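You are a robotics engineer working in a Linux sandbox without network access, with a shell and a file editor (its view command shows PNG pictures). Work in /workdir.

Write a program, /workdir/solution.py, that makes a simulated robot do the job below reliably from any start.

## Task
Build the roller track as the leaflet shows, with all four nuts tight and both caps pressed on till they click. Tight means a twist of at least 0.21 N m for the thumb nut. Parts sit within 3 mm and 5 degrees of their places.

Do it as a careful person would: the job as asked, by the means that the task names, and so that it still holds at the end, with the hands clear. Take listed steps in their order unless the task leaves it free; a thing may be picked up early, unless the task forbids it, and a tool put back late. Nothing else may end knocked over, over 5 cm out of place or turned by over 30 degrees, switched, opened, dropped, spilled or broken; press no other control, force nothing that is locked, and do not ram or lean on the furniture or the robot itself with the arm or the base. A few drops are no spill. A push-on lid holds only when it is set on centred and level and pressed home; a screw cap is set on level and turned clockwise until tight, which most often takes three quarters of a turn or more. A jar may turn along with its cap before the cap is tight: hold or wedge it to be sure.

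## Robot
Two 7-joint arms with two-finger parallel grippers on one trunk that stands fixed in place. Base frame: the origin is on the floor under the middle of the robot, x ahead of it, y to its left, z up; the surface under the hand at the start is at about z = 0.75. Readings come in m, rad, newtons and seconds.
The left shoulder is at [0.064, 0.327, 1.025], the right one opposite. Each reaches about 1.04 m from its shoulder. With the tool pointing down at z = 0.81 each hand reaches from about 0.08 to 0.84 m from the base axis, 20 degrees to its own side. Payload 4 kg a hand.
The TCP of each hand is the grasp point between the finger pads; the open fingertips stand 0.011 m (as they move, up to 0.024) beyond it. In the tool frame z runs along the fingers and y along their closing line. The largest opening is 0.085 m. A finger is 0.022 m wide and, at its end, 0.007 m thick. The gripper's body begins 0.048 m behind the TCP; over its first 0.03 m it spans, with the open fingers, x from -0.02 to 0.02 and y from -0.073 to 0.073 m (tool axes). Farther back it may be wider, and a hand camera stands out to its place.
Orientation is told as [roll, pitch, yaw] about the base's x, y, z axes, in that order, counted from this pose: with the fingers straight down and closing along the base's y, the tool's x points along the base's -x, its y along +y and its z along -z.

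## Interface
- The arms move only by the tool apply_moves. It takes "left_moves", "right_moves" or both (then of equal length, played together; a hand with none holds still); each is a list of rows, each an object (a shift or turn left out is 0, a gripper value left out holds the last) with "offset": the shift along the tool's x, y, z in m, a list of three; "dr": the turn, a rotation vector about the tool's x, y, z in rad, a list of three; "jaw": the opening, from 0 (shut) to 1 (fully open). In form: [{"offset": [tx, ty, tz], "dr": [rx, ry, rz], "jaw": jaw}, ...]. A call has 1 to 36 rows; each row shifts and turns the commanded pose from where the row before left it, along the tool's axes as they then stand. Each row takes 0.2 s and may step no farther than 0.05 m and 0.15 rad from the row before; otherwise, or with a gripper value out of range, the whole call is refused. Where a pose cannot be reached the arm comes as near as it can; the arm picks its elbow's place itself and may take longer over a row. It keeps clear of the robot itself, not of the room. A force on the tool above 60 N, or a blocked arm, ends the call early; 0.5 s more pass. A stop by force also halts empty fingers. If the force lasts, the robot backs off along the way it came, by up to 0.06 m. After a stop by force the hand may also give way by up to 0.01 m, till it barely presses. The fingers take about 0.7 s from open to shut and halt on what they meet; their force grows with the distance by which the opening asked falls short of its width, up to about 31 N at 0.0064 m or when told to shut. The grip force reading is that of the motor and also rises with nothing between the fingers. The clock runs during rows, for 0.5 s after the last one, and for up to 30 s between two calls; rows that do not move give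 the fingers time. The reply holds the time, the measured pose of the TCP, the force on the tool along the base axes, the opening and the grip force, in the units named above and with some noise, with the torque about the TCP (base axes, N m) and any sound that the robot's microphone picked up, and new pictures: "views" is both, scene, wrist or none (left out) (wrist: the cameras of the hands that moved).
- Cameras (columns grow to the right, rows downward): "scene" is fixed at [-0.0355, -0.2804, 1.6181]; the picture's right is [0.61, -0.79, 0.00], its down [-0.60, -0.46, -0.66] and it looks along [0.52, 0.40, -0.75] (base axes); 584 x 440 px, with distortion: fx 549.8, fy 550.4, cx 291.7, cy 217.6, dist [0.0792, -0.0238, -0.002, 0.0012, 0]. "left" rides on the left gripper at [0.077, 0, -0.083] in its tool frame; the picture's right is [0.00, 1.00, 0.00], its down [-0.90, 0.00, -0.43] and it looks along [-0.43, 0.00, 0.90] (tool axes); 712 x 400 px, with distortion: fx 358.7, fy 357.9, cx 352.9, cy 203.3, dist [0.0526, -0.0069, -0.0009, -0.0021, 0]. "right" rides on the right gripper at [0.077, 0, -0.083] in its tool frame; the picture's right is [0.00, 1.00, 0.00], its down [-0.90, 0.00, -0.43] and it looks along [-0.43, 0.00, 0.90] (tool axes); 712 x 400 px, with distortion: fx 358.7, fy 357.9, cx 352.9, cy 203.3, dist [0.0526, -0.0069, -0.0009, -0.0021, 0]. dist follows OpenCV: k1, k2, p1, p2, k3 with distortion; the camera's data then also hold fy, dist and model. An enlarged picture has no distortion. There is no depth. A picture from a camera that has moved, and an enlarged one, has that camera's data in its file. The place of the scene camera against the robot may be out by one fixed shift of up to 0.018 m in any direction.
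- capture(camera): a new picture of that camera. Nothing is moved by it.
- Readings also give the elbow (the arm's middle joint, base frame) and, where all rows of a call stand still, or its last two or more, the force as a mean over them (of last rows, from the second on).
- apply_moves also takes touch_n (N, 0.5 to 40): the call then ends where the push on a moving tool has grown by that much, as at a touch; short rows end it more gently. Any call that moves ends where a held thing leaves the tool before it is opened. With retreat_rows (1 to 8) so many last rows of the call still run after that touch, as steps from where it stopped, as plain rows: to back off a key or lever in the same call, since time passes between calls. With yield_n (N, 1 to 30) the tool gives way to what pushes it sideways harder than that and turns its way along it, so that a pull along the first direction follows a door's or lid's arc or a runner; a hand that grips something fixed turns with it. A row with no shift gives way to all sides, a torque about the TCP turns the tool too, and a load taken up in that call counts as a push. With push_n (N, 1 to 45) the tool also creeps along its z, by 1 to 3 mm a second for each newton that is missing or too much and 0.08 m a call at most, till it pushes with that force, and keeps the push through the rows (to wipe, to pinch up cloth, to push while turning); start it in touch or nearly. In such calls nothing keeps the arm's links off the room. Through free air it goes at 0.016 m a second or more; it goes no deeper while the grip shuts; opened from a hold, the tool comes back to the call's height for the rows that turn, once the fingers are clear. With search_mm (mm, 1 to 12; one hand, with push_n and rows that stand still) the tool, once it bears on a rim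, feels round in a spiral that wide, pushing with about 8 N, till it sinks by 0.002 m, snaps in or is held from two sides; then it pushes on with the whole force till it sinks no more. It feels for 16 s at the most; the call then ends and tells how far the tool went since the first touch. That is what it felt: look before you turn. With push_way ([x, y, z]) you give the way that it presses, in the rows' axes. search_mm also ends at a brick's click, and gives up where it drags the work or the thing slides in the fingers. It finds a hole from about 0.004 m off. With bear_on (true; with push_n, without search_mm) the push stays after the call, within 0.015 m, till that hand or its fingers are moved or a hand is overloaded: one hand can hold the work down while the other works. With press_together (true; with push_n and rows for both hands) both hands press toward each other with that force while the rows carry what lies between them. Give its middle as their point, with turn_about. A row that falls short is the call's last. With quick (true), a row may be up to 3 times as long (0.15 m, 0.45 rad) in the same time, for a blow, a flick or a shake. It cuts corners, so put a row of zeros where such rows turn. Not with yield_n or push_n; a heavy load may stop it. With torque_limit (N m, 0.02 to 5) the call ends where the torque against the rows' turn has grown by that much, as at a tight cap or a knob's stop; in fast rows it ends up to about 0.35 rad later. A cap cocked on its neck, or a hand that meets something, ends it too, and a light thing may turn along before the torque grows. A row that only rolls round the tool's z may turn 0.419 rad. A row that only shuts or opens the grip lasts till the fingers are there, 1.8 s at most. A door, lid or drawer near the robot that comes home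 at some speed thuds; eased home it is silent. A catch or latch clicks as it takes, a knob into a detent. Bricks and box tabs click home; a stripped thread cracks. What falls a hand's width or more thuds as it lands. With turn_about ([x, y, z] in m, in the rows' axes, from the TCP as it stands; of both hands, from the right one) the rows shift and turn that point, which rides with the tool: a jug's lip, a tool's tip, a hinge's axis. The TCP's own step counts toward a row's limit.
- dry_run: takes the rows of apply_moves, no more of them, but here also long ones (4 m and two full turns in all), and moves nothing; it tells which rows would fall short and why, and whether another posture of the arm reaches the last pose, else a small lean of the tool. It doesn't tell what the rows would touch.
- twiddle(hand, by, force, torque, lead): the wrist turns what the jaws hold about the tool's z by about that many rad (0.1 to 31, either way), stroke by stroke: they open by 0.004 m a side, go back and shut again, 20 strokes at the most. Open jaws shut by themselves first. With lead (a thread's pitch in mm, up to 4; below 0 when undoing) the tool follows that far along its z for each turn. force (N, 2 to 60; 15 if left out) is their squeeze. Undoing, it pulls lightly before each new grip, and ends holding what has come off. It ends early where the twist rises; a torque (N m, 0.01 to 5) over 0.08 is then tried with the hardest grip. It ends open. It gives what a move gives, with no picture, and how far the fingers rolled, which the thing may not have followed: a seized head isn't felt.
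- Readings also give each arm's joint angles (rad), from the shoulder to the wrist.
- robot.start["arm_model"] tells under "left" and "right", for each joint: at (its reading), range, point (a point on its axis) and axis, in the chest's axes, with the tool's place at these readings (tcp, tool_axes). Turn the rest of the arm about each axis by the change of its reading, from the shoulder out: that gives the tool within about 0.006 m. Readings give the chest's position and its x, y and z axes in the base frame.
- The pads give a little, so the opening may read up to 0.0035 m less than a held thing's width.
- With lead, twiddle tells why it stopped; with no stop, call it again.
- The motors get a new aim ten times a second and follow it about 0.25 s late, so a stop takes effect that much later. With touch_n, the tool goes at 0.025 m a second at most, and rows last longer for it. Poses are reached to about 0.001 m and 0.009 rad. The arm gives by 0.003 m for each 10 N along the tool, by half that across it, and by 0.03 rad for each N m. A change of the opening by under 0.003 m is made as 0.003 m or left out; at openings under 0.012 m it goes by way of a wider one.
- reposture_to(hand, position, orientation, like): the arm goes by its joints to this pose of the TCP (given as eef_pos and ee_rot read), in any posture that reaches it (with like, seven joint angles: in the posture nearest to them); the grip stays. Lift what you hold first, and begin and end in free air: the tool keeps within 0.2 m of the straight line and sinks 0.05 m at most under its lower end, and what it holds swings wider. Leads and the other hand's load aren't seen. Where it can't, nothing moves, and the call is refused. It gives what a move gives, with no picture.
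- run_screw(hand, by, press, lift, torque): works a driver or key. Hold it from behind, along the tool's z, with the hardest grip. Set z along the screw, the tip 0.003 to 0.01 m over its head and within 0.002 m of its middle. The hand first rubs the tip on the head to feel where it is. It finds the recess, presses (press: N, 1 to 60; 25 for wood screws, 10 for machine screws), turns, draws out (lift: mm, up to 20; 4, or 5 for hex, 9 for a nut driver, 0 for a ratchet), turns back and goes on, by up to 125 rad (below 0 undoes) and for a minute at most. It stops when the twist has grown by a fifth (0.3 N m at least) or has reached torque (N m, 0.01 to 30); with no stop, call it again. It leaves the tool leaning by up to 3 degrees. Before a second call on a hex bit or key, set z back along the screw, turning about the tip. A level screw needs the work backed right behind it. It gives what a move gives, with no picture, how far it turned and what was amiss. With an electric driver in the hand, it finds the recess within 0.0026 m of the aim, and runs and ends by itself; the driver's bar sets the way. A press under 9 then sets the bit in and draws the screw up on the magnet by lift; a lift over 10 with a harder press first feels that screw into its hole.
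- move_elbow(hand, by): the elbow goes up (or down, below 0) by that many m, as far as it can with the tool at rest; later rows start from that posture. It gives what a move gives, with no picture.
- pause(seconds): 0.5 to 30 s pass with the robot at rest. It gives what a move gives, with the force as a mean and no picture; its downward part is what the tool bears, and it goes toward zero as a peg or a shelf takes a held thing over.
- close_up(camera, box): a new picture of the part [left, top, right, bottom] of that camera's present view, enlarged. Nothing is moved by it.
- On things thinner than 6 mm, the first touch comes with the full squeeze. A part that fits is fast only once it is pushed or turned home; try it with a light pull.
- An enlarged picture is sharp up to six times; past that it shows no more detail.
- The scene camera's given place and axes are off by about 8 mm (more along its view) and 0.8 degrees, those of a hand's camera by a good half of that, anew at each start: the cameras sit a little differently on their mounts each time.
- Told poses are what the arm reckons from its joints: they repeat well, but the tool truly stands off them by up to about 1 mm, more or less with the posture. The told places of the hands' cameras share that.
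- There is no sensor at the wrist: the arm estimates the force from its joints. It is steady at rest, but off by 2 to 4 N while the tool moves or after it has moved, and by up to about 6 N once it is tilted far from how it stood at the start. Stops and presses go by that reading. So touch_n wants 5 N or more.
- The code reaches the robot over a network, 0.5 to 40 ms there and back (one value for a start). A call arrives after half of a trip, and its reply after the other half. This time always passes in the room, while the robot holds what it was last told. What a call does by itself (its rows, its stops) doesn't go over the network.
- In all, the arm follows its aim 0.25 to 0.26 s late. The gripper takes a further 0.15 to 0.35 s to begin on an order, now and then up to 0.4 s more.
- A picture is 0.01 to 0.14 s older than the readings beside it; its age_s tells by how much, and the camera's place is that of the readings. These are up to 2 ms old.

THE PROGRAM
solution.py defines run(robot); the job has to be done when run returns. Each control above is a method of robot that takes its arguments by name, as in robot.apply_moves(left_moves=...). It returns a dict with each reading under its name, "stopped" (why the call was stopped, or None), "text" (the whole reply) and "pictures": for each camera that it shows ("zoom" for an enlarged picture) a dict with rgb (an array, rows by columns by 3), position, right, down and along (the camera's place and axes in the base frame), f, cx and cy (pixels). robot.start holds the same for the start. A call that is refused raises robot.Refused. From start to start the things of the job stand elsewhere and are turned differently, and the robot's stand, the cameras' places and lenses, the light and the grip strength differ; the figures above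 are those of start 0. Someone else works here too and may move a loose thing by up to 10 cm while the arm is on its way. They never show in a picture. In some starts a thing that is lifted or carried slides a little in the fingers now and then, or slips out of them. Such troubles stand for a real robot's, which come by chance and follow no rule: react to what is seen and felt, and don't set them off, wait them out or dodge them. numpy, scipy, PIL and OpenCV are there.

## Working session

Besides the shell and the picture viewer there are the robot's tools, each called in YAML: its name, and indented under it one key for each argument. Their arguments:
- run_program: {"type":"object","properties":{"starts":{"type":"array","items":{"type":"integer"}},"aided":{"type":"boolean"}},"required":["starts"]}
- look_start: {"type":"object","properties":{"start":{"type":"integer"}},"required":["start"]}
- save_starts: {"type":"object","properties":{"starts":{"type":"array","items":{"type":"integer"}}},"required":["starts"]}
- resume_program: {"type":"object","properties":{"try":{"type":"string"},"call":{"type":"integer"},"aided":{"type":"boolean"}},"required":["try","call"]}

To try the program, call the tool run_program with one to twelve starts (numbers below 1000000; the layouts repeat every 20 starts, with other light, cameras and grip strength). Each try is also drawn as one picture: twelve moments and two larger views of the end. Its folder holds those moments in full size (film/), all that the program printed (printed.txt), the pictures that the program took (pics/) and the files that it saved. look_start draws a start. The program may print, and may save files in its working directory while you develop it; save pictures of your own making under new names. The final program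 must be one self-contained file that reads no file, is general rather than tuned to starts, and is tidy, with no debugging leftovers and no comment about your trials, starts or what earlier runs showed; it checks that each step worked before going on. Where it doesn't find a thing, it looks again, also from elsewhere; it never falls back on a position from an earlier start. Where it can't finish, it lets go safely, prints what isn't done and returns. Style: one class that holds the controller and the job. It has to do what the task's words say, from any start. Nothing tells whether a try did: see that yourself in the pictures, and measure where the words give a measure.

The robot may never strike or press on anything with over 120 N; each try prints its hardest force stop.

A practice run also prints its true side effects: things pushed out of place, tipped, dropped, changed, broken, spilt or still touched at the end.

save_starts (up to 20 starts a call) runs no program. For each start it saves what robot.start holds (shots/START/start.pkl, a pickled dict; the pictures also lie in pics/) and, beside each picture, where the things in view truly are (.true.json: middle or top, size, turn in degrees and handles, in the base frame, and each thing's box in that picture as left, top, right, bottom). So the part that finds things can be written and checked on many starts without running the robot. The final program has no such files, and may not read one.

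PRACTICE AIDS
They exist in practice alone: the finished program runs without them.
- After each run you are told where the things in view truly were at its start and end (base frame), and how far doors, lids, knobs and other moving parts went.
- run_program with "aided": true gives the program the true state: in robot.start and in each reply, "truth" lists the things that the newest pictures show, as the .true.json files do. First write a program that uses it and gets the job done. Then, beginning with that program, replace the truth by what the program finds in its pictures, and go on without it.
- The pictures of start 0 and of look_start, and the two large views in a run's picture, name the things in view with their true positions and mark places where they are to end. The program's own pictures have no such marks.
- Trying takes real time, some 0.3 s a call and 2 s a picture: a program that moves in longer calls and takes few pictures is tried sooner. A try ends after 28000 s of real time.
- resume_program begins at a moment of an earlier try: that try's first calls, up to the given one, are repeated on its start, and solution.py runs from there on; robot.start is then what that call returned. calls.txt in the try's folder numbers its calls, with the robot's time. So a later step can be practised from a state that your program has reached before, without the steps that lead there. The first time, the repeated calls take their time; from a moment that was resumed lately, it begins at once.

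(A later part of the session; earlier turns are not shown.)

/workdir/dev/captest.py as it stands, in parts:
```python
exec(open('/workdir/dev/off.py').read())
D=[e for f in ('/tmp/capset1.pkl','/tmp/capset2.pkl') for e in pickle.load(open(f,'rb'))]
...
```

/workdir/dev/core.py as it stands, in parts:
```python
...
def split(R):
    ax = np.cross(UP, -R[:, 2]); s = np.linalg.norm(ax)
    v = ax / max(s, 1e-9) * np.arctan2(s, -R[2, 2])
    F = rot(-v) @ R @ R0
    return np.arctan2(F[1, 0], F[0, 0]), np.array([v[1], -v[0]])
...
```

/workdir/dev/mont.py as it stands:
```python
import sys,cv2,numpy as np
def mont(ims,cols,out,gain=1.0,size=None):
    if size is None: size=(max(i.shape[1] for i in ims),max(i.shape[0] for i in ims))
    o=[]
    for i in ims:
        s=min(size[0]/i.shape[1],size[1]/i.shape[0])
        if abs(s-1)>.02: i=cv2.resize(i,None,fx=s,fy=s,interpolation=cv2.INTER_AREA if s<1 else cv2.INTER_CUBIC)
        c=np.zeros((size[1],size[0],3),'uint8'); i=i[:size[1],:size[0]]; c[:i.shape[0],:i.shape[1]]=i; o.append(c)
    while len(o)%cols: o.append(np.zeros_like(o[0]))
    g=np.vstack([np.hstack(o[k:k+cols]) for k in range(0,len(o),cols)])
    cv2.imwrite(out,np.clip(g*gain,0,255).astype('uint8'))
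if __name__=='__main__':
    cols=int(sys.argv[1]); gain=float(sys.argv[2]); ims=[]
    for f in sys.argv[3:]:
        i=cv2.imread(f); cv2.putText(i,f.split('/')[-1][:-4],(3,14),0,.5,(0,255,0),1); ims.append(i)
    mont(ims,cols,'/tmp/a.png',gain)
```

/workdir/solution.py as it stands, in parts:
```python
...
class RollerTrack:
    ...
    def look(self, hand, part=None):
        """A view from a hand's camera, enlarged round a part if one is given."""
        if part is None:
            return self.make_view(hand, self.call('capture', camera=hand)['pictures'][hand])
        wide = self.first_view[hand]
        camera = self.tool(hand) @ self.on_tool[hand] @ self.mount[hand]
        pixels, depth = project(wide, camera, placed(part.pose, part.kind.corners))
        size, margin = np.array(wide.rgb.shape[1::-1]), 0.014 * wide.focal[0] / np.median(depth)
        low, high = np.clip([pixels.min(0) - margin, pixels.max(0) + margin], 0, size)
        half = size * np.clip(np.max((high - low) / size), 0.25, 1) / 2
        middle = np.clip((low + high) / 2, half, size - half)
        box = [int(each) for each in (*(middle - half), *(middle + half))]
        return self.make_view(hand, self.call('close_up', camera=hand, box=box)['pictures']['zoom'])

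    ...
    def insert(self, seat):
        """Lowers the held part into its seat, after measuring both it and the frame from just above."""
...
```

run_program:
  starts: [141,143,145,147,149,151,153,154,155,156,157,158]

```text
start 141: the program ran to its end; ended at 1434 s after 431 calls; force stops 0; side effects: none; picture: runs/029_start141/film.png
truly, at the start (base frame, m): track frame middle [0.56, 0.075, 0.797], turned -90.0 degrees; steel roller middle [0.37, 0.375, 0.774], turned 0.0 degrees; steel roller middle [0.424, 0.375, 0.774], turned 0.0 degrees; steel roller middle [0.478, 0.375, 0.774], turned 0.0 degrees; steel roller middle [0.532, 0.375, 0.774], turned 0.0 degrees; steel roller middle [0.586, 0.375, 0.774], turned 0.0 degrees; steel roller middle [0.64, 0.375, 0.774], turned 0.0 degrees; guide rail middle [0.42, 0.08, 0.765], turned -90.0 degrees; guide rail middle [0.368, 0.08, 0.765], turned -90.0 degrees; end stop middle [0.709, -0.176, 0.77], turned -93.0 degrees; thumb nut middle [0.457, -0.142, 0.766], turned 144.0 degrees; thumb nut middle [0.652, -0.26, 0.766], turned 10.0 degrees; peg cap middle [0.538, -0.161, 0.766], turned 3.0 degrees; thumb nut middle [0.399, -0.242, 0.766], turned 150.0 degrees; thumb nut middle [0.463, -0.342, 0.758], turned 98.0 degrees; peg cap middle [0.381, -0.296, 0.766], turned -102.0 degrees
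truly, at the end (base frame, m): track frame middle [0.56, 0.075, 0.797], turned -90.0 degrees; steel roller middle [0.559, 0.215, 0.792], turned -91.0 degrees; steel roller middle [0.56, 0.165, 0.792], turned -90.0 degrees; steel roller middle [0.56, 0.115, 0.792], turned -90.0 degrees; steel roller middle [0.56, -0.035, 0.792], turned -90.0 degrees; steel roller middle [0.56, 0.016, 0.792], turned -90.0 degrees; steel roller middle [0.559, 0.065, 0.792], turned -90.0 degrees; guide rail middle [0.474, 0.091, 0.805], turned -90.0 degrees; guide rail middle [0.644, 0.091, 0.805], turned -90.0 degrees; end stop middle [0.561, -0.077, 0.813], turned -90.0 degrees; thumb nut middle [0.475, 0.19, 0.82], turned -90.0 degrees; thumb nut middle [0.645, -0.01, 0.82], turned -117.0 degrees; thumb nut middle [0.645, 0.19, 0.82], turned 91.0 degrees; peg cap middle [0.605, -0.078, 0.836], turned 10.0 degrees; marker pen middle [0.655, 0.575, 0.759], turned 7.0 degrees; new tape roll middle [0.655, 0.665, 0.774], turned -90.0 degrees

start 143: the program ran to its end; ended at 1702 s after 583 calls; force stops 0; side effects: none; picture: runs/029_start143/film.png
truly, at the start (base frame, m): track frame middle [0.66, 0.075, 0.797], turned -90.0 degrees; steel roller middle [0.47, 0.375, 0.774], turned 0.0 degrees; steel roller middle [0.524, 0.375, 0.774], turned 0.0 degrees; steel roller middle [0.578, 0.375, 0.774], turned 0.0 degrees; steel roller middle [0.632, 0.375, 0.774], turned 0.0 degrees; steel roller middle [0.686, 0.375, 0.774], turned 0.0 degrees; steel roller middle [0.74, 0.375, 0.774], turned 0.0 degrees; guide rail middle [0.52, 0.08, 0.765], turned -90.0 degrees; guide rail middle [0.468, 0.08, 0.765], turned -90.0 degrees; end stop middle [0.762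, -0.13, 0.773], turned 90.0 degrees; thumb nut middle [0.512, -0.131, 0.766], turned -175.0 degrees; thumb nut middle [0.699, -0.341, 0.758], turned 95.0 degrees; peg cap middle [0.481, -0.236, 0.766], turned 161.0 degrees; thumb nut middle [0.607, -0.159, 0.766], turned 169.0 degrees; thumb nut middle [0.465, -0.111, 0.766], turned -138.0 degrees; peg cap middle [0.79, -0.328, 0.758], turned -158.0 degrees
truly, at the end (base frame, m): track frame middle [0.575, 0.074, 0.797], turned -90.0 degrees; steel roller middle [0.576, 0.214, 0.792], turned -90.0 degrees; steel roller middle [0.576, 0.164, 0.792], turned -90.0 degrees; steel roller middle [0.576, 0.114, 0.792], turned -90.0 degrees; steel roller middle [0.577, -0.036, 0.792], turned -89.0 degrees; steel roller middle [0.577, 0.014, 0.792], turned -90.0 degrees; steel roller middle [0.575, 0.064, 0.792], turned -90.0 degrees; guide rail middle [0.489, 0.089, 0.805], turned -90.0 degrees; guide rail middle [0.659, 0.09, 0.805], turned -90.0 degrees; end stop middle [0.576, -0.078, 0.813], turned 90.0 degrees; thumb nut middle [0.491, -0.011, 0.82], turned -148.0 degrees; thumb nut middle [0.66, 0.19, 0.82], turned 103.0 degrees; peg cap middle [0.531, -0.079, 0.836], turned -148.0 degrees; thumb nut middle [0.49, 0.189, 0.82], turned -175.0 degrees; thumb nut middle [0.661, -0.01, 0.82], turned 11.0 degrees; peg cap middle [0.621, -0.078, 0.836], turned -166.0 degrees
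truly, parts that move: used tissue carton first long base flap turns from 90 (shut) to 0 (open) degrees: -9.8 at the start, -9.8 to -9.8 on the way, -9.8 at the end; flat cup carton second long base flap turns from 90 (shut) to 0 (open) degrees: 0 at the start, 0 to 0 on the way, 0 at the end
At 335 s: the guide rail does not go into its seat.

start 145: the program ran to its end; ended at 1605 s after 535 calls; force stops 0; side effects: none; picture: runs/029_start145/film.png
truly, at the start (base frame, m): track frame middle [0.668, 0.078, 0.797], turned -90.0 degrees; steel roller middle [0.479, 0.379, 0.774], turned 0.0 degrees; steel roller middle [0.533, 0.379, 0.774], turned 0.0 degrees; steel roller middle [0.587, 0.378, 0.774], turned 0.0 degrees; steel roller middle [0.641, 0.378, 0.774], turned 0.0 degrees; steel roller middle [0.695, 0.378, 0.774], turned 0.0 degrees; steel roller middle [0.749, 0.378, 0.774], turned 0.0 degrees; guide rail middle [0.528, 0.084, 0.765], turned -90.0 degrees; guide rail middle [0.476, 0.084, 0.765], turned -90.0 degrees; end stop middle [0.793, -0.232, 0.771], turned -145.0 degrees; thumb nut middle [0.705, -0.126, 0.766], turned 81.0 degrees; thumb nut middle [0.566, -0.312, 0.766], turned 12.0 degrees; peg cap middle [0.509, -0.09, 0.766], turned 51.0 degrees; thumb nut middle [0.556, -0.151, 0.766], turned 119.0 degrees; thumb nut middle [0.751, -0.338, 0.758], turned -25.0 degrees; peg cap middle [0.453, -0.191, 0.766], turned 79.0 degrees
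truly, at the end (base frame, m): track frame middle [0.575, 0.078, 0.797], turned -89.0 degrees; steel roller middle [0.575, 0.218, 0.792], turned -89.0 degrees; steel roller middle [0.576, 0.168, 0.792], turned -89.0 degrees; steel roller middle [0.576, 0.068, 0.792], turned -89.0 degrees; steel roller middle [0.578, -0.032, 0.792], turned -89.0 degrees; steel roller middle [0.576, 0.019, 0.792], turned -89.0 degrees; steel roller middle [0.576, 0.118, 0.792], turned -89.0 degrees; guide rail middle [0.489, 0.092, 0.805], turned -89.0 degrees; guide rail middle [0.66, 0.093, 0.805], turned -89.0 degrees; end stop middle [0.576, -0.075, 0.813], turned 90.0 degrees; thumb nut middle [0.489, 0.192, 0.82], turned -19.0 degrees; thumb nut middle [0.661, -0.006, 0.82], turned 22.0 degrees; peg cap middle [0.532, -0.075, 0.836], turned -17.0 degrees; thumb nut middle [0.491, -0.008, 0.82], turned 147.0 degrees; thumb nut middle [0.659, 0.194, 0.82], turned -9.0 degrees; peg cap middle [0.622, -0.074, 0.836], turned 99.0 degrees
truly, parts that move: flat sock carton first long base flap turns from 90 (shut) to 0 (open) degrees: 0 at the start, 0 to 0 on the way, 0 at the end

start 147: the program ran to its end; ended at 1373 s after 431 calls; force stops 0; side effects: none; picture: runs/029_start147/film.png
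truly, at the start (base frame, m): track frame middle [0.51, 0.025, 0.797], turned -90.0 degrees; steel roller middle [0.32, 0.325, 0.774], turned 0.0 degrees; steel roller middle [0.374, 0.325, 0.774], turned 0.0 degrees; steel roller middle [0.428, 0.325, 0.774], turned 0.0 degrees; steel roller middle [0.482, 0.325, 0.774], turned 0.0 degrees; steel roller middle [0.536, 0.325, 0.774], turned 0.0 degrees; steel roller middle [0.59, 0.325, 0.774], turned 0.0 degrees; guide rail middle [0.37, 0.03, 0.765], turned -90.0 degrees; guide rail middle [0.318, 0.03, 0.765], turned -90.0 degrees; end stop middle [0.481, -0.167, 0.773], turned 88.0 degrees; thumb nut middle [0.429, -0.28, 0.766], turned -117.0 degrees; thumb nut middle [0.282, -0.158, 0.761], turned 122.0 degrees; peg cap middle [0.657, -0.207, 0.758], turned -79.0 degrees; thumb nut middle [0.656, -0.139, 0.758], turned 10.0 degrees; thumb nut middle [0.314, -0.359, 0.766], turned -75.0 degrees; peg cap middle [0.441, -0.366, 0.766], turned 123.0 degrees
truly, at the end (base frame, m): track frame middle [0.51, 0.025, 0.797], turned -90.0 degrees; steel roller middle [0.51, 0.165, 0.792], turned -90.0 degrees; steel roller middle [0.51, 0.116, 0.792], turned -90.0 degrees; steel roller middle [0.51, 0.065, 0.792], turned -90.0 degrees; steel roller middle [0.508, -0.034, 0.792], turned -90.0 degrees; steel roller middle [0.51, -0.084, 0.792], turned -90.0 degrees; steel roller middle [0.51, 0.015, 0.792], turned -90.0 degrees; guide rail middle [0.425, 0.04, 0.805], turned -90.0 degrees; guide rail middle [0.595, 0.04, 0.805], turned -90.0 degrees; end stop middle [0.511, -0.128, 0.813], turned 90.0 degrees; thumb nut middle [0.595, -0.06, 0.82], turned 1.0 degrees; thumb nut middle [0.425, 0.14, 0.82], turned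 -60.0 degrees; peg cap middle [0.465, -0.128, 0.836], turned -175.0 degrees; thumb nut middle [0.425, -0.06, 0.82], turned -28.0 degrees; peg cap middle [0.555, -0.128, 0.836], turned -177.0 degrees; marker pen middle [0.605, 0.525, 0.759], turned 7.0 degrees
truly, parts that move: flat cup carton first short base flap turns from 90 (shut) to 0 (open) degrees: 0.1 at the start, 0.1 to 0.1 on the way, 0.1 at the end; flat sock carton first short base flap turns from 90 (shut) to 0 (open) degrees: 0 at the start, 0 to 0 on the way, 0 at the end

start 149: the program ran to its end; ended at 2065 s after 711 calls; force stops 0; side effects: none; picture: runs/029_start149/film.png
truly, at the start (base frame, m): track frame middle [0.664, 0.079, 0.797], turned -90.0 degrees; steel roller middle [0.475, 0.38, 0.774], turned 0.0 degrees; steel roller middle [0.529, 0.38, 0.774], turned 0.0 degrees; steel roller middle [0.583, 0.379, 0.774], turned 0.0 degrees; steel roller middle [0.637, 0.379, 0.774], turned 0.0 degrees; steel roller middle [0.691, 0.379, 0.774], turned 0.0 degrees; steel roller middle [0.745, 0.379, 0.774], turned 0.0 degrees; guide rail middle [0.524, 0.085, 0.765], turned -90.0 degrees; guide rail middle [0.472, 0.085, 0.765], turned -90.0 degrees; end stop middle [0.809, -0.215, 0.76], turned 170.0 degrees; thumb nut middle [0.548, -0.172, 0.766], turned -54.0 degrees; thumb nut middle [0.476, -0.278, 0.766], turned -139.0 degrees; peg cap middle [0.492, -0.149, 0.766], turned 29.0 degrees; thumb nut middle [0.699, -0.186, 0.766], turned 85.0 degrees; thumb nut middle [0.453, -0.215, 0.766], turned -44.0 degrees; peg cap middle [0.48, -0.341, 0.758], turned 67.0 degrees
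truly, at the end (base frame, m): track frame middle [0.572, 0.083, 0.797], turned -88.0 degrees; steel roller middle [0.569, 0.223, 0.792], turned -88.0 degrees; steel roller middle [0.571, 0.173, 0.792], turned -88.0 degrees; steel roller middle [0.572, 0.123, 0.792], turned -88.0 degrees; steel roller middle [0.575, 0.023, 0.792], turned -88.0 degrees; steel roller middle [0.577, -0.027, 0.792], turned -88.0 degrees; steel roller middle [0.574, 0.073, 0.792], turned -88.0 degrees; guide rail middle [0.486, 0.096, 0.805], turned -89.0 degrees; guide rail middle [0.656, 0.101, 0.805], turned -88.0 degrees; end stop middle [0.577, -0.069, 0.813], turned -88.0 degrees; thumb nut middle [0.489, -0.004, 0.82], turned -38.0 degrees; peg cap middle [0.531, -0.071, 0.836], turned 140.0 degrees; thumb nut middle [0.483, 0.195, 0.82], turned -13.0 degrees; thumb nut middle [0.659, 0.0, 0.82], turned -30.0 degrees; peg cap middle [0.621, -0.069, 0.836], turned 5.0 degrees
truly, parts that move: flat cup carton first short base flap turns from 90 (shut) to 0 (open) degrees: 0.1 at the start, 0.1 to 0.1 on the way, 0.1 at the end; used tissue carton first long base flap turns from 90 (shut) to 0 (open) degrees: -9.8 at the start, -9.8 to -9.8 on the way, -9.8 at the end; flat sock carton first long base flap turns from 90 (shut) to 0 (open) degrees: 0 at the start, 0 to 0 on the way, 0 at the end; flat cup carton second long base flap turns from 90 (shut) to 0 (open) degrees: 0 at the start, 0 to 0 on the way, 0 at the end
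At 1501 s: the fingers did not close on the end stop as they should.
At 1692 s: the end stop is not where it was.
At 1798 s: the end stop is not where it was.
At 1897 s: the left hand did not get where it was going (stopped in row 9 (left hand): the held thing left the tool; the commanded pose is now the measured one).

start 151: the program ran to its end; ended at 1382 s after 429 calls; force stops 0; side effects: none; picture: runs/029_start151/film.png
truly, at the start (base frame, m): track frame middle [0.51, -0.075, 0.797], turned -90.0 degrees; steel roller middle [0.32, 0.225, 0.774], turned 0.0 degrees; steel roller middle [0.374, 0.225, 0.774], turned 0.0 degrees; steel roller middle [0.428, 0.225, 0.774], turned 0.0 degrees; steel roller middle [0.482, 0.225, 0.774], turned 0.0 degrees; steel roller middle [0.536, 0.225, 0.774], turned 0.0 degrees; steel roller middle [0.59, 0.225, 0.774], turned 0.0 degrees; guide rail middle [0.37, -0.07, 0.765], turned -90.0 degrees; guide rail middle [0.318, -0.07, 0.765], turned -90.0 degrees; end stop middle [0.471, -0.313, 0.773], turned -99.0 degrees; thumb nut middle [0.321, -0.304, 0.766], turned 45.0 degrees; thumb nut middle [0.441, -0.469, 0.766], turned 101.0 degrees; peg cap middle [0.509, -0.373, 0.766], turned -142.0 degrees; thumb nut middle [0.379, -0.25, 0.766], turned -46.0 degrees; thumb nut middle [0.63, -0.486, 0.758], turned -145.0 degrees; peg cap middle [0.358, -0.417, 0.766], turned 149.0 degrees
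truly, at the end (base frame, m): track frame middle [0.51, -0.075, 0.797], turned -90.0 degrees; steel roller middle [0.509, 0.065, 0.792], turned -90.0 degrees; steel roller middle [0.51, 0.014, 0.792], turned -90.0 degrees; steel roller middle [0.508, -0.035, 0.792], turned -90.0 degrees; steel roller middle [0.51, -0.136, 0.792], turned -90.0 degrees; steel roller middle [0.511, -0.186, 0.792], turned -90.0 degrees; steel roller middle [0.51, -0.086, 0.792], turned -90.0 degrees; guide rail middle [0.425, -0.061, 0.805], turned -90.0 degrees; guide rail middle [0.596, -0.06, 0.805], turned -90.0 degrees; end stop middle [0.51, -0.228, 0.813], turned -90.0 degrees; thumb nut middle [0.426, 0.04, 0.82], turned 59.0 degrees; thumb nut middle [0.595, -0.161, 0.82], turned 72.0 degrees; peg cap middle [0.465, -0.228, 0.836], turned -113.0 degrees; thumb nut middle [0.425, -0.16, 0.82], turned 31.0 degrees; peg cap middle [0.555, -0.229, 0.836], turned -72.0 degrees; new tape roll middle [0.605, 0.515, 0.774], turned -90.0 degrees

start 153: the program ran to its end; ended at 1323 s after 426 calls; force stops 0; side effects: none; picture: runs/029_start153/film.png
truly, at the start (base frame, m): track frame middle [0.56, 0.025, 0.797], turned -90.0 degrees; steel roller middle [0.37, 0.325, 0.774], turned 0.0 degrees; steel roller middle [0.424, 0.325, 0.774], turned 0.0 degrees; steel roller middle [0.478, 0.325, 0.774], turned 0.0 degrees; steel roller middle [0.532, 0.325, 0.774], turned 0.0 degrees; steel roller middle [0.586, 0.325, 0.774], turned 0.0 degrees; steel roller middle [0.64, 0.325, 0.774], turned 0.0 degrees; guide rail middle [0.42, 0.03, 0.765], turned -90.0 degrees; guide rail middle [0.368, 0.03, 0.765], turned -90.0 degrees; end stop middle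 [0.691, -0.249, 0.765], turned 176.0 degrees; thumb nut middle [0.455, -0.218, 0.766], turned 174.0 degrees; thumb nut middle [0.353, -0.276, 0.766], turned -136.0 degrees; peg cap middle [0.415, -0.205, 0.766], turned 78.0 degrees; thumb nut middle [0.539, -0.233, 0.766], turned 148.0 degrees; thumb nut middle [0.434, -0.391, 0.758], turned -125.0 degrees; peg cap middle [0.356, -0.359, 0.766], turned 39.0 degrees
truly, at the end (base frame, m): track frame middle [0.56, 0.025, 0.797], turned -90.0 degrees; steel roller middle [0.56, 0.165, 0.792], turned 90.0 degrees; steel roller middle [0.559, 0.115, 0.792], turned -90.0 degrees; steel roller middle [0.559, 0.065, 0.792], turned -90.0 degrees; steel roller middle [0.558, -0.085, 0.792], turned -90.0 degrees; steel roller middle [0.558, -0.035, 0.792], turned -91.0 degrees; steel roller middle [0.559, 0.015, 0.792], turned -90.0 degrees; guide rail middle [0.474, 0.041, 0.805], turned -90.0 degrees; guide rail middle [0.645, 0.039, 0.805], turned -90.0 degrees; end stop middle [0.56, -0.128, 0.813], turned 90.0 degrees; thumb nut middle [0.475, 0.14, 0.82], turned 163.0 degrees; thumb nut middle [0.645, -0.06, 0.82], turned -22.0 degrees; peg cap middle [0.515, -0.128, 0.836], turned 105.0 degrees; thumb nut middle [0.475, -0.06, 0.82], turned 42.0 degrees; thumb nut middle [0.645, 0.14, 0.82], turned -178.0 degrees; peg cap middle [0.605, -0.128, 0.836], turned 153.0 degrees

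start 154: the program ran to its end; ended at 1341 s after 432 calls; force stops 0; side effects: none; picture: runs/029_start154/film.png
truly, at the start (base frame, m): track frame middle [0.56, 0.125, 0.797], turned -90.0 degrees; steel roller middle [0.37, 0.425, 0.774], turned 0.0 degrees; steel roller middle [0.424, 0.425, 0.774], turned 0.0 degrees; steel roller middle [0.478, 0.425, 0.774], turned 0.0 degrees; steel roller middle [0.532, 0.425, 0.774], turned 0.0 degrees; steel roller middle [0.586, 0.425, 0.774], turned 0.0 degrees; steel roller middle [0.64, 0.425, 0.774], turned 0.0 degrees; guide rail middle [0.42, 0.13, 0.765], turned -90.0 degrees; guide rail middle [0.368, 0.13, 0.765], turned -90.0 degrees; end stop middle [0.622, -0.146, 0.773], turned -52.0 degrees; thumb nut middle [0.526, -0.135, 0.766], turned -139.0 degrees; thumb nut middle [0.525, -0.279, 0.759], turned 174.0 degrees; peg cap middle [0.521, -0.07, 0.766], turned 106.0 degrees; thumb nut middle [0.699, -0.047, 0.758], turned 40.0 degrees; thumb nut middle [0.414, -0.212, 0.766], turned 28.0 degrees; peg cap middle [0.42, -0.252, 0.766], turned -179.0 degrees
truly, at the end (base frame, m): track frame middle [0.56, 0.125, 0.797], turned -90.0 degrees; steel roller middle [0.559, 0.265, 0.792], turned -90.0 degrees; steel roller middle [0.559, 0.215, 0.792], turned -90.0 degrees; steel roller middle [0.559, 0.165, 0.792], turned -90.0 degrees; steel roller middle [0.561, 0.065, 0.792], turned -90.0 degrees; steel roller middle [0.56, 0.015, 0.792], turned -90.0 degrees; steel roller middle [0.561, 0.115, 0.792], turned -90.0 degrees; guide rail middle [0.474, 0.141, 0.805], turned -90.0 degrees; guide rail middle [0.646, 0.141, 0.805], turned -90.0 degrees; end stop middle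 [0.56, -0.028, 0.813], turned -90.0 degrees; thumb nut middle [0.475, 0.24, 0.82], turned -149.0 degrees; thumb nut middle [0.645, 0.24, 0.82], turned -73.0 degrees; peg cap middle [0.515, -0.028, 0.836], turned 57.0 degrees; thumb nut middle [0.475, 0.04, 0.82], turned 42.0 degrees; thumb nut middle [0.645, 0.04, 0.82], turned -75.0 degrees; peg cap middle [0.605, -0.028, 0.836], turned -120.0 degrees

start 155: the program ran to its end; ended at 1377 s after 426 calls; force stops 0; side effects: none; picture: runs/029_start155/film.png
truly, at the start (base frame, m): track frame middle [0.61, -0.025, 0.797], turned -90.0 degrees; steel roller middle [0.42, 0.275, 0.774], turned 0.0 degrees; steel roller middle [0.474, 0.275, 0.774], turned 0.0 degrees; steel roller middle [0.528, 0.275, 0.774], turned 0.0 degrees; steel roller middle [0.582, 0.275, 0.774], turned 0.0 degrees; steel roller middle [0.636, 0.275, 0.774], turned 0.0 degrees; steel roller middle [0.69, 0.275, 0.774], turned 0.0 degrees; guide rail middle [0.47, -0.02, 0.765], turned -90.0 degrees; guide rail middle [0.417, -0.011, 0.765], turned -90.0 degrees; end stop middle [0.719, -0.342, 0.773], turned 151.0 degrees; thumb nut middle [0.607, -0.266, 0.766], turned -142.0 degrees; thumb nut middle [0.404, -0.284, 0.766], turned 162.0 degrees; peg cap middle [0.659, -0.217, 0.766], turned -16.0 degrees; thumb nut middle [0.758, -0.244, 0.758], turned 101.0 degrees; thumb nut middle [0.445, -0.411, 0.766], turned -99.0 degrees; peg cap middle [0.577, -0.382, 0.766], turned 100.0 degrees
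truly, at the end (base frame, m): track frame middle [0.611, -0.025, 0.797], turned -90.0 degrees; steel roller middle [0.61, 0.115, 0.792], turned -91.0 degrees; steel roller middle [0.61, 0.065, 0.792], turned -90.0 degrees; steel roller middle [0.61, 0.015, 0.792], turned -91.0 degrees; steel roller middle [0.61, -0.085, 0.792], turned -90.0 degrees; steel roller middle [0.61, -0.136, 0.792], turned -90.0 degrees; steel roller middle [0.61, -0.035, 0.792], turned -90.0 degrees; guide rail middle [0.525, -0.011, 0.805], turned -90.0 degrees; guide rail middle [0.695, -0.011, 0.805], turned -90.0 degrees; end stop middle [0.61, -0.178, 0.813], turned 90.0 degrees; thumb nut middle [0.525, -0.11, 0.82], turned 107.0 degrees; thumb nut middle [0.695, -0.11, 0.82], turned -174.0 degrees; peg cap middle [0.565, -0.178, 0.836], turned 74.0 degrees; thumb nut middle [0.526, 0.09, 0.82], turned 67.0 degrees; thumb nut middle [0.696, 0.09, 0.82], turned -136.0 degrees; peg cap middle [0.655, -0.178, 0.836], turned 163.0 degrees

start 156: the program ran to its end; ended at 1570 s after 523 calls; force stops 0; side effects: none; picture: runs/029_start156/film.png
truly, at the start (base frame, m): track frame middle [0.614, -0.007, 0.797], turned -90.0 degrees; steel roller middle [0.425, 0.293, 0.774], turned 0.0 degrees; steel roller middle [0.479, 0.293, 0.774], turned 0.0 degrees; steel roller middle [0.533, 0.293, 0.774], turned 0.0 degrees; steel roller middle [0.587, 0.293, 0.774], turned 0.0 degrees; steel roller middle [0.641, 0.292, 0.774], turned 0.0 degrees; steel roller middle [0.695, 0.292, 0.774], turned 0.0 degrees; guide rail middle [0.474, -0.002, 0.765], turned -90.0 degrees; guide rail middle [0.422, -0.002, 0.765], turned -90.0 degrees; end stop middle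 [0.589, -0.23, 0.773], turned -90.0 degrees; thumb nut middle [0.66, -0.288, 0.766], turned 180.0 degrees; thumb nut middle [0.556, -0.38, 0.766], turned -73.0 degrees; peg cap middle [0.581, -0.292, 0.766], turned 88.0 degrees; thumb nut middle [0.461, -0.252, 0.766], turned 172.0 degrees; thumb nut middle [0.406, -0.336, 0.766], turned 95.0 degrees; peg cap middle [0.428, -0.438, 0.758], turned 172.0 degrees
truly, at the end (base frame, m): track frame middle [0.614, -0.008, 0.797], turned -90.0 degrees; steel roller middle [0.615, 0.132, 0.792], turned -90.0 degrees; steel roller middle [0.615, 0.082, 0.792], turned -90.0 degrees; steel roller middle [0.614, 0.032, 0.792], turned -90.0 degrees; steel roller middle [0.615, -0.068, 0.792], turned -91.0 degrees; steel roller middle [0.615, -0.118, 0.792], turned -90.0 degrees; steel roller middle [0.615, -0.018, 0.792], turned -90.0 degrees; guide rail middle [0.699, 0.007, 0.805], turned -90.0 degrees; guide rail middle [0.529, 0.007, 0.805], turned -90.0 degrees; end stop middle [0.614, -0.161, 0.813], turned -90.0 degrees; thumb nut middle [0.529, -0.093, 0.82], turned 76.0 degrees; thumb nut middle [0.699, -0.093, 0.82], turned 44.0 degrees; peg cap middle [0.569, -0.161, 0.836], turned 106.0 degrees; thumb nut middle [0.529, 0.107, 0.82], turned 174.0 degrees; thumb nut middle [0.699, 0.107, 0.82], turned 136.0 degrees; peg cap middle [0.659, -0.161, 0.836], turned -111.0 degrees
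truly, parts that move: flat cup carton second long base flap turns from 90 (shut) to 0 (open) degrees: 0 at the start, 0 to 0 on the way, 0 at the end
At 275 s: the left hand did not get where it was going (stopped in row 5 (left hand): the held thing left the tool; the commanded pose is now the measured one).
At 407 s: the left hand did not get where it was going (stopped in row 4 (left hand): the held thing left the tool; the commanded pose is now the measured one).

start 157: the program ran to its end; ended at 1341 s after 429 calls; force stops 0; side effects: none; picture: runs/029_start157/film.png
truly, at the start (base frame, m): track frame middle [0.56, 0.025, 0.797], turned -90.0 degrees; steel roller middle [0.37, 0.325, 0.774], turned 0.0 degrees; steel roller middle [0.424, 0.325, 0.774], turned 0.0 degrees; steel roller middle [0.478, 0.325, 0.774], turned 0.0 degrees; steel roller middle [0.532, 0.325, 0.774], turned 0.0 degrees; steel roller middle [0.586, 0.325, 0.774], turned 0.0 degrees; steel roller middle [0.64, 0.325, 0.774], turned 0.0 degrees; guide rail middle [0.42, 0.03, 0.765], turned -90.0 degrees; guide rail middle [0.368, 0.03, 0.765], turned -90.0 degrees; end stop middle [0.396, -0.208, 0.773], turned -97.0 degrees; thumb nut middle [0.689, -0.137, 0.758], turned -38.0 degrees; thumb nut middle [0.686, -0.378, 0.758], turned 65.0 degrees; peg cap middle [0.539, -0.214, 0.766], turned 111.0 degrees; thumb nut middle [0.708, -0.21, 0.758], turned -29.0 degrees; thumb nut middle [0.372, -0.357, 0.766], turned -4.0 degrees; peg cap middle [0.489, -0.322, 0.766], turned 93.0 degrees
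truly, at the end (base frame, m): track frame middle [0.56, 0.024, 0.797], turned -90.0 degrees; steel roller middle [0.558, 0.164, 0.792], turned 90.0 degrees; steel roller middle [0.56, 0.114, 0.792], turned -90.0 degrees; steel roller middle [0.56, 0.065, 0.792], turned -90.0 degrees; steel roller middle [0.56, -0.036, 0.792], turned -90.0 degrees; steel roller middle [0.561, -0.086, 0.792], turned -90.0 degrees; steel roller middle [0.561, 0.014, 0.792], turned -90.0 degrees; guide rail middle [0.474, 0.04, 0.805], turned -90.0 degrees; guide rail middle [0.644, 0.039, 0.805], turned -90.0 degrees; end stop middle [0.561, -0.129, 0.813], turned -90.0 degrees; thumb nut middle [0.645, -0.06, 0.82], turned -123.0 degrees; peg cap middle [0.515, -0.129, 0.836], turned 32.0 degrees; thumb nut middle [0.475, 0.139, 0.82], turned -63.0 degrees; thumb nut middle [0.645, 0.14, 0.82], turned -71.0 degrees; peg cap middle [0.605, -0.129, 0.836], turned 149.0 degrees; marker pen middle [0.655, 0.525, 0.759], turned 7.0 degrees
truly, parts that move: flat cup carton first short base flap turns from 90 (shut) to 0 (open) degrees: 0.1 at the start, 0.1 to 0.1 on the way, 0.1 at the end

start 158: the program ran to its end; ended at 1537 s after 501 calls; force stops 0; side effects: none; picture: runs/029_start158/film.png
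truly, at the start (base frame, m): track frame middle [0.61, 0.075, 0.797], turned -90.0 degrees; steel roller middle [0.42, 0.375, 0.774], turned 0.0 degrees; steel roller middle [0.474, 0.375, 0.774], turned 0.0 degrees; steel roller middle [0.528, 0.375, 0.774], turned 0.0 degrees; steel roller middle [0.582, 0.375, 0.774], turned 0.0 degrees; steel roller middle [0.636, 0.375, 0.774], turned 0.0 degrees; steel roller middle [0.69, 0.375, 0.774], turned 0.0 degrees; guide rail middle [0.47, 0.08, 0.765], turned -90.0 degrees; guide rail middle [0.418, 0.08, 0.765], turned -90.0 degrees; end stop middle [0.692, -0.152, 0.773], turned -85.0 degrees; thumb nut middle [0.673, -0.205, 0.766], turned -5.0 degrees; thumb nut middle [0.43, -0.292, 0.766], turned 160.0 degrees; peg cap middle [0.745, -0.069, 0.758], turned 144.0 degrees; thumb nut middle [0.729, -0.217, 0.759], turned 26.0 degrees; thumb nut middle [0.729, -0.286, 0.759], turned -10.0 degrees; peg cap middle [0.412, -0.338, 0.758], turned -97.0 degrees
truly, at the end (base frame, m): track frame middle [0.575, 0.077, 0.797], turned -89.0 degrees; steel roller middle [0.572, 0.217, 0.792], turned -89.0 degrees; steel roller middle [0.572, 0.167, 0.792], turned -89.0 degrees; steel roller middle [0.573, 0.117, 0.792], turned -89.0 degrees; steel roller middle [0.577, 0.017, 0.792], turned -88.0 degrees; steel roller middle [0.578, -0.033, 0.792], turned -89.0 degrees; steel roller middle [0.576, 0.067, 0.792], turned -89.0 degrees; guide rail middle [0.489, 0.091, 0.805], turned -89.0 degrees; guide rail middle [0.659, 0.093, 0.805], turned -89.0 degrees; end stop middle [0.578, -0.076, 0.813], turned -89.0 degrees; thumb nut middle [0.492, -0.01, 0.82], turned -128.0 degrees; thumb nut middle [0.657, 0.194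, 0.82], turned 170.0 degrees; peg cap middle [0.533, -0.077, 0.836], turned 122.0 degrees; thumb nut middle [0.487, 0.19, 0.82], turned 46.0 degrees; thumb nut middle [0.662, -0.006, 0.82], turned 4.0 degrees; peg cap middle [0.623, -0.075, 0.836], turned -68.0 degrees
truly, parts that move: flat cup carton second long base flap turns from 90 (shut) to 0 (open) degrees: 0 at the start, 0 to 0 on the way, 0 at the end; flat cup carton first short base flap turns from 90 (shut) to 0 (open) degrees: 0.1 at the start, 0.1 to 0.1 on the way, 0.1 at the end; flat sock carton second long base flap turns from 90 (shut) to 0 (open) degrees: -0 at the start, -0 to -0 on the way, -0 at the end; flat sock carton first long base flap turns from 90 (shut) to 0 (open) degrees: 0 at the start, 0 to 0 on the way, 0 at the end; flat sock carton first short base flap turns from 90 (shut) to 0 (open) degrees: 0 at the start, 0 to 0 on the way, 0 at the end
At 284 s: the left hand did not get where it was going (stopped in row 4 (left hand): the held thing left the tool; the commanded pose is now the measured one).
```

```bash
cd /workdir; md5sum solution.py runs/029_start141/solution.py; cat runs/029_start*/printed.txt | cut -c1-140; cat > /tmp/v1.py <<'E'
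import sys,glob,os,re,json; sys.path.insert(0,'/workdir/dev')
import cv2, numpy as np
from mont import mont
ims=[]
for s in sys.argv[1:]:
    r=f'/workdir/runs/029_start{s}'
    calls=[l.split() for l in open(r+'/calls.txt')]
    names=[c[3] for c in calls]
    zooms=sorted(glob.glob(r+'/pics/*_zoom.png'),key=lambda p:int(os.path.basename(p).split('_')[0]))
    idx=[i for i,n in enumerate(names) if n=='close_up']
    assert len(idx)==len(zooms),(len(idx),len(zooms))
    after=[k for k,i in enumerate(idx) if 'twiddle' in names[(idx[k-1] if k else 0):i]]
    for k in after+[len(zooms)-1]:
        im=cv2.imread(zooms[k]); h,w=im.shape[:2]; c=im[:,(w-h)//2-40:(w+h)//2+40]; c=cv2.resize(c,(270,225),interpolation=cv2.INTER_AREA)
        c=np.clip(255*(c/255.)**.7,0,255).astype('uint8')
        cv2.putText(c,f'{s} t{calls[idx[k]][1]}',(4,16),0,.5,(0,255,0),1); ims.append(c)
mont(ims,5,'/tmp/a.png')
E
python3 /tmp/v1.py 141 147 149 151 157
```

```text
126a0a9cb32c01869ab4015088e76fed  solution.py
126a0a9cb32c01869ab4015088e76fed  runs/029_start141/solution.py
At 335 s: the guide rail does not go into its seat.
At 1501 s: the fingers did not close on the end stop as they should.
At 1692 s: the end stop is not where it was.
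At 1798 s: the end stop is not where it was.
At 1897 s: the left hand did not get where it was going (stopped in row 9 (left hand): the held thing left the tool; the commanded pose is n
At 275 s: the left hand did not get where it was going (stopped in row 5 (left hand): the held thing left the tool; the commanded pose is no
At 407 s: the left hand did not get where it was going (stopped in row 4 (left hand): the held thing left the tool; the commanded pose is no
At 284 s: the left hand did not get where it was going (stopped in row 4 (left hand): the held thing left the tool; the commanded pose is no
```

View /tmp/a.png

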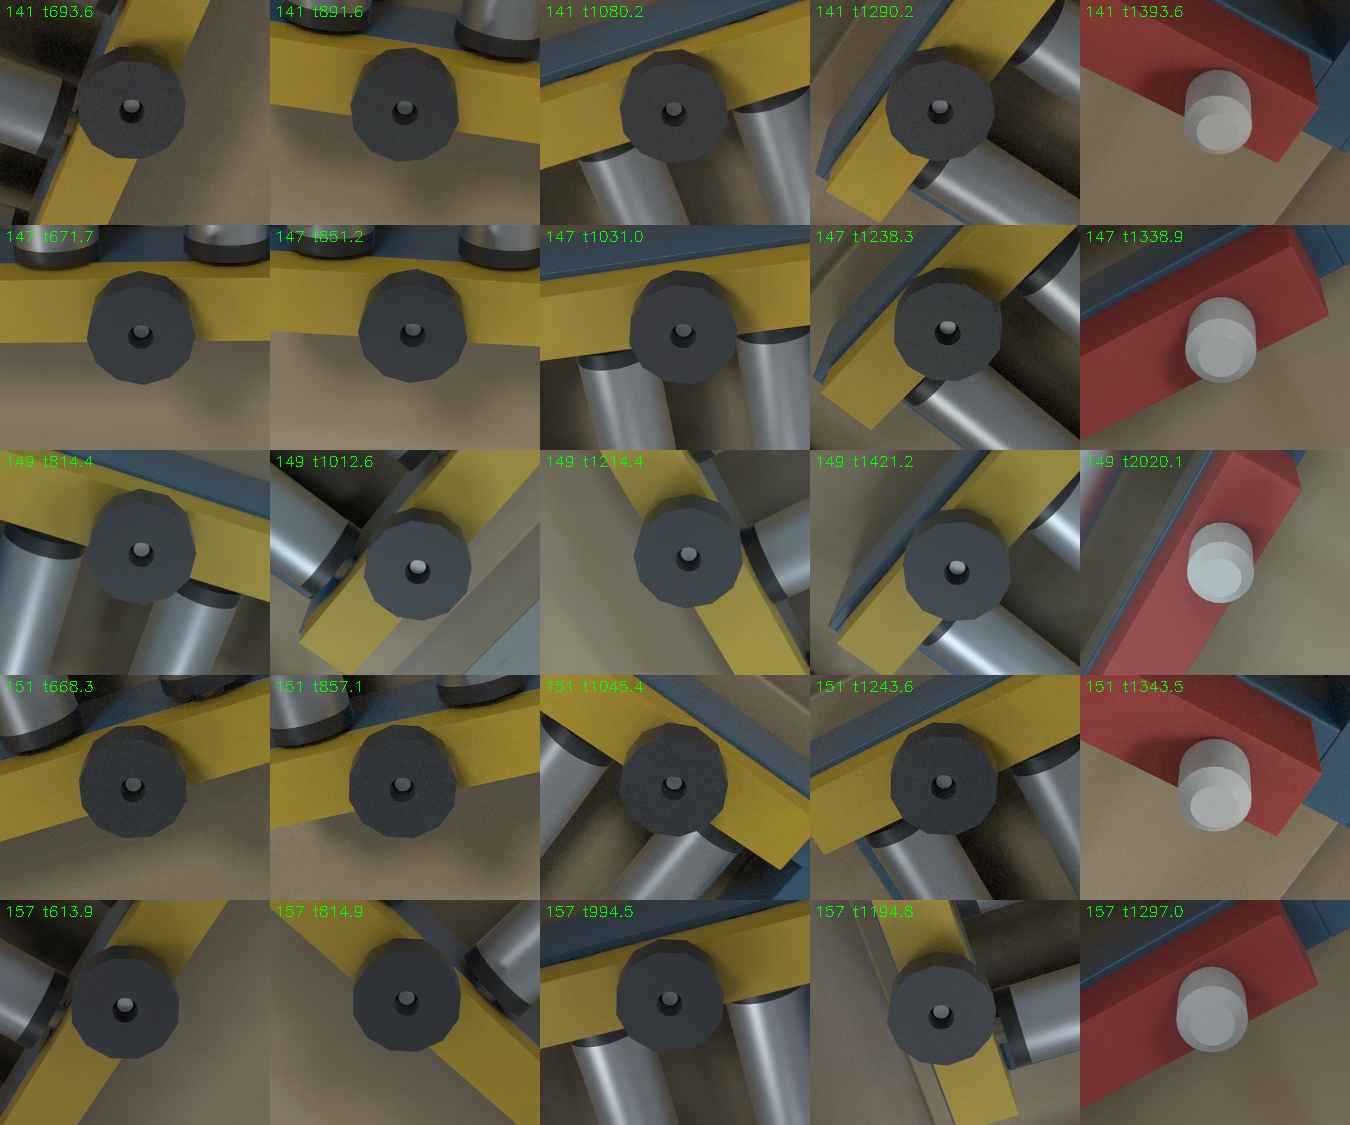

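```bash
cd /workdir; cat > /tmp/v2.py <<'E'
import sys,glob,os,re,json; sys.path.insert(0,'/workdir/dev')
import cv2, numpy as np
from mont import mont
def pics(s):
    r=f'/workdir/runs/029_start{s}'
    calls=[l.split() for l in open(r+'/calls.txt')]
    P=sorted(glob.glob(r+'/pics/*.png'),key=lambda p:int(os.path.basename(p).split('_')[0]))
    P=[p for p in P if not os.path.basename(p).startswith('000')]
    C=[c for c in calls if c[3] in('close_up','capture')]
    assert len(P)==len(C),(len(P),len(C))
    return [(float(c[1]),c[3],p) for c,p in zip(C,P)]
def tile(s,t,p,size=(356,200)):
    c=cv2.resize(cv2.imread(p),size,interpolation=cv2.INTER_AREA); c=np.clip(255*(c/255.)**.7,0,255).astype('uint8')
    cv2.putText(c,f'{s} t{t:.0f}',(4,16),0,.5,(0,255,0),1); return c
if __name__=='__main__':
    ims=[]
    for s,a,b in ((149,1470,1990),(143,290,430),(156,262,470),(158,270,370)):
        sel=[(t,p) for t,k,p in pics(s) if a<t<b and k=='close_up']
        print(s,[t for t,_ in sel]); ims+=[tile(s,t,p) for t,p in sel]
    mont(ims,4,'/tmp/a.png')
E
python3 /tmp/v2.py
```

```text
149 [1470.5, 1484.1, 1586.7, 1639.3, 1652.4, 1680.0, 1691.6, 1758.2, 1781.5, 1798.0, 1862.6, 1874.4, 1882.2, 1885.3, 1957.6, 1970.1, 1983.0]
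143 [290.4, 301.9, 315.2, 412.7, 423.4]
156 [265.4, 338.8, 349.5, 356.3, 368.4, 383.1, 397.0]
158 [270.9, 275.2, 348.1, 358.9, 365.2]
```

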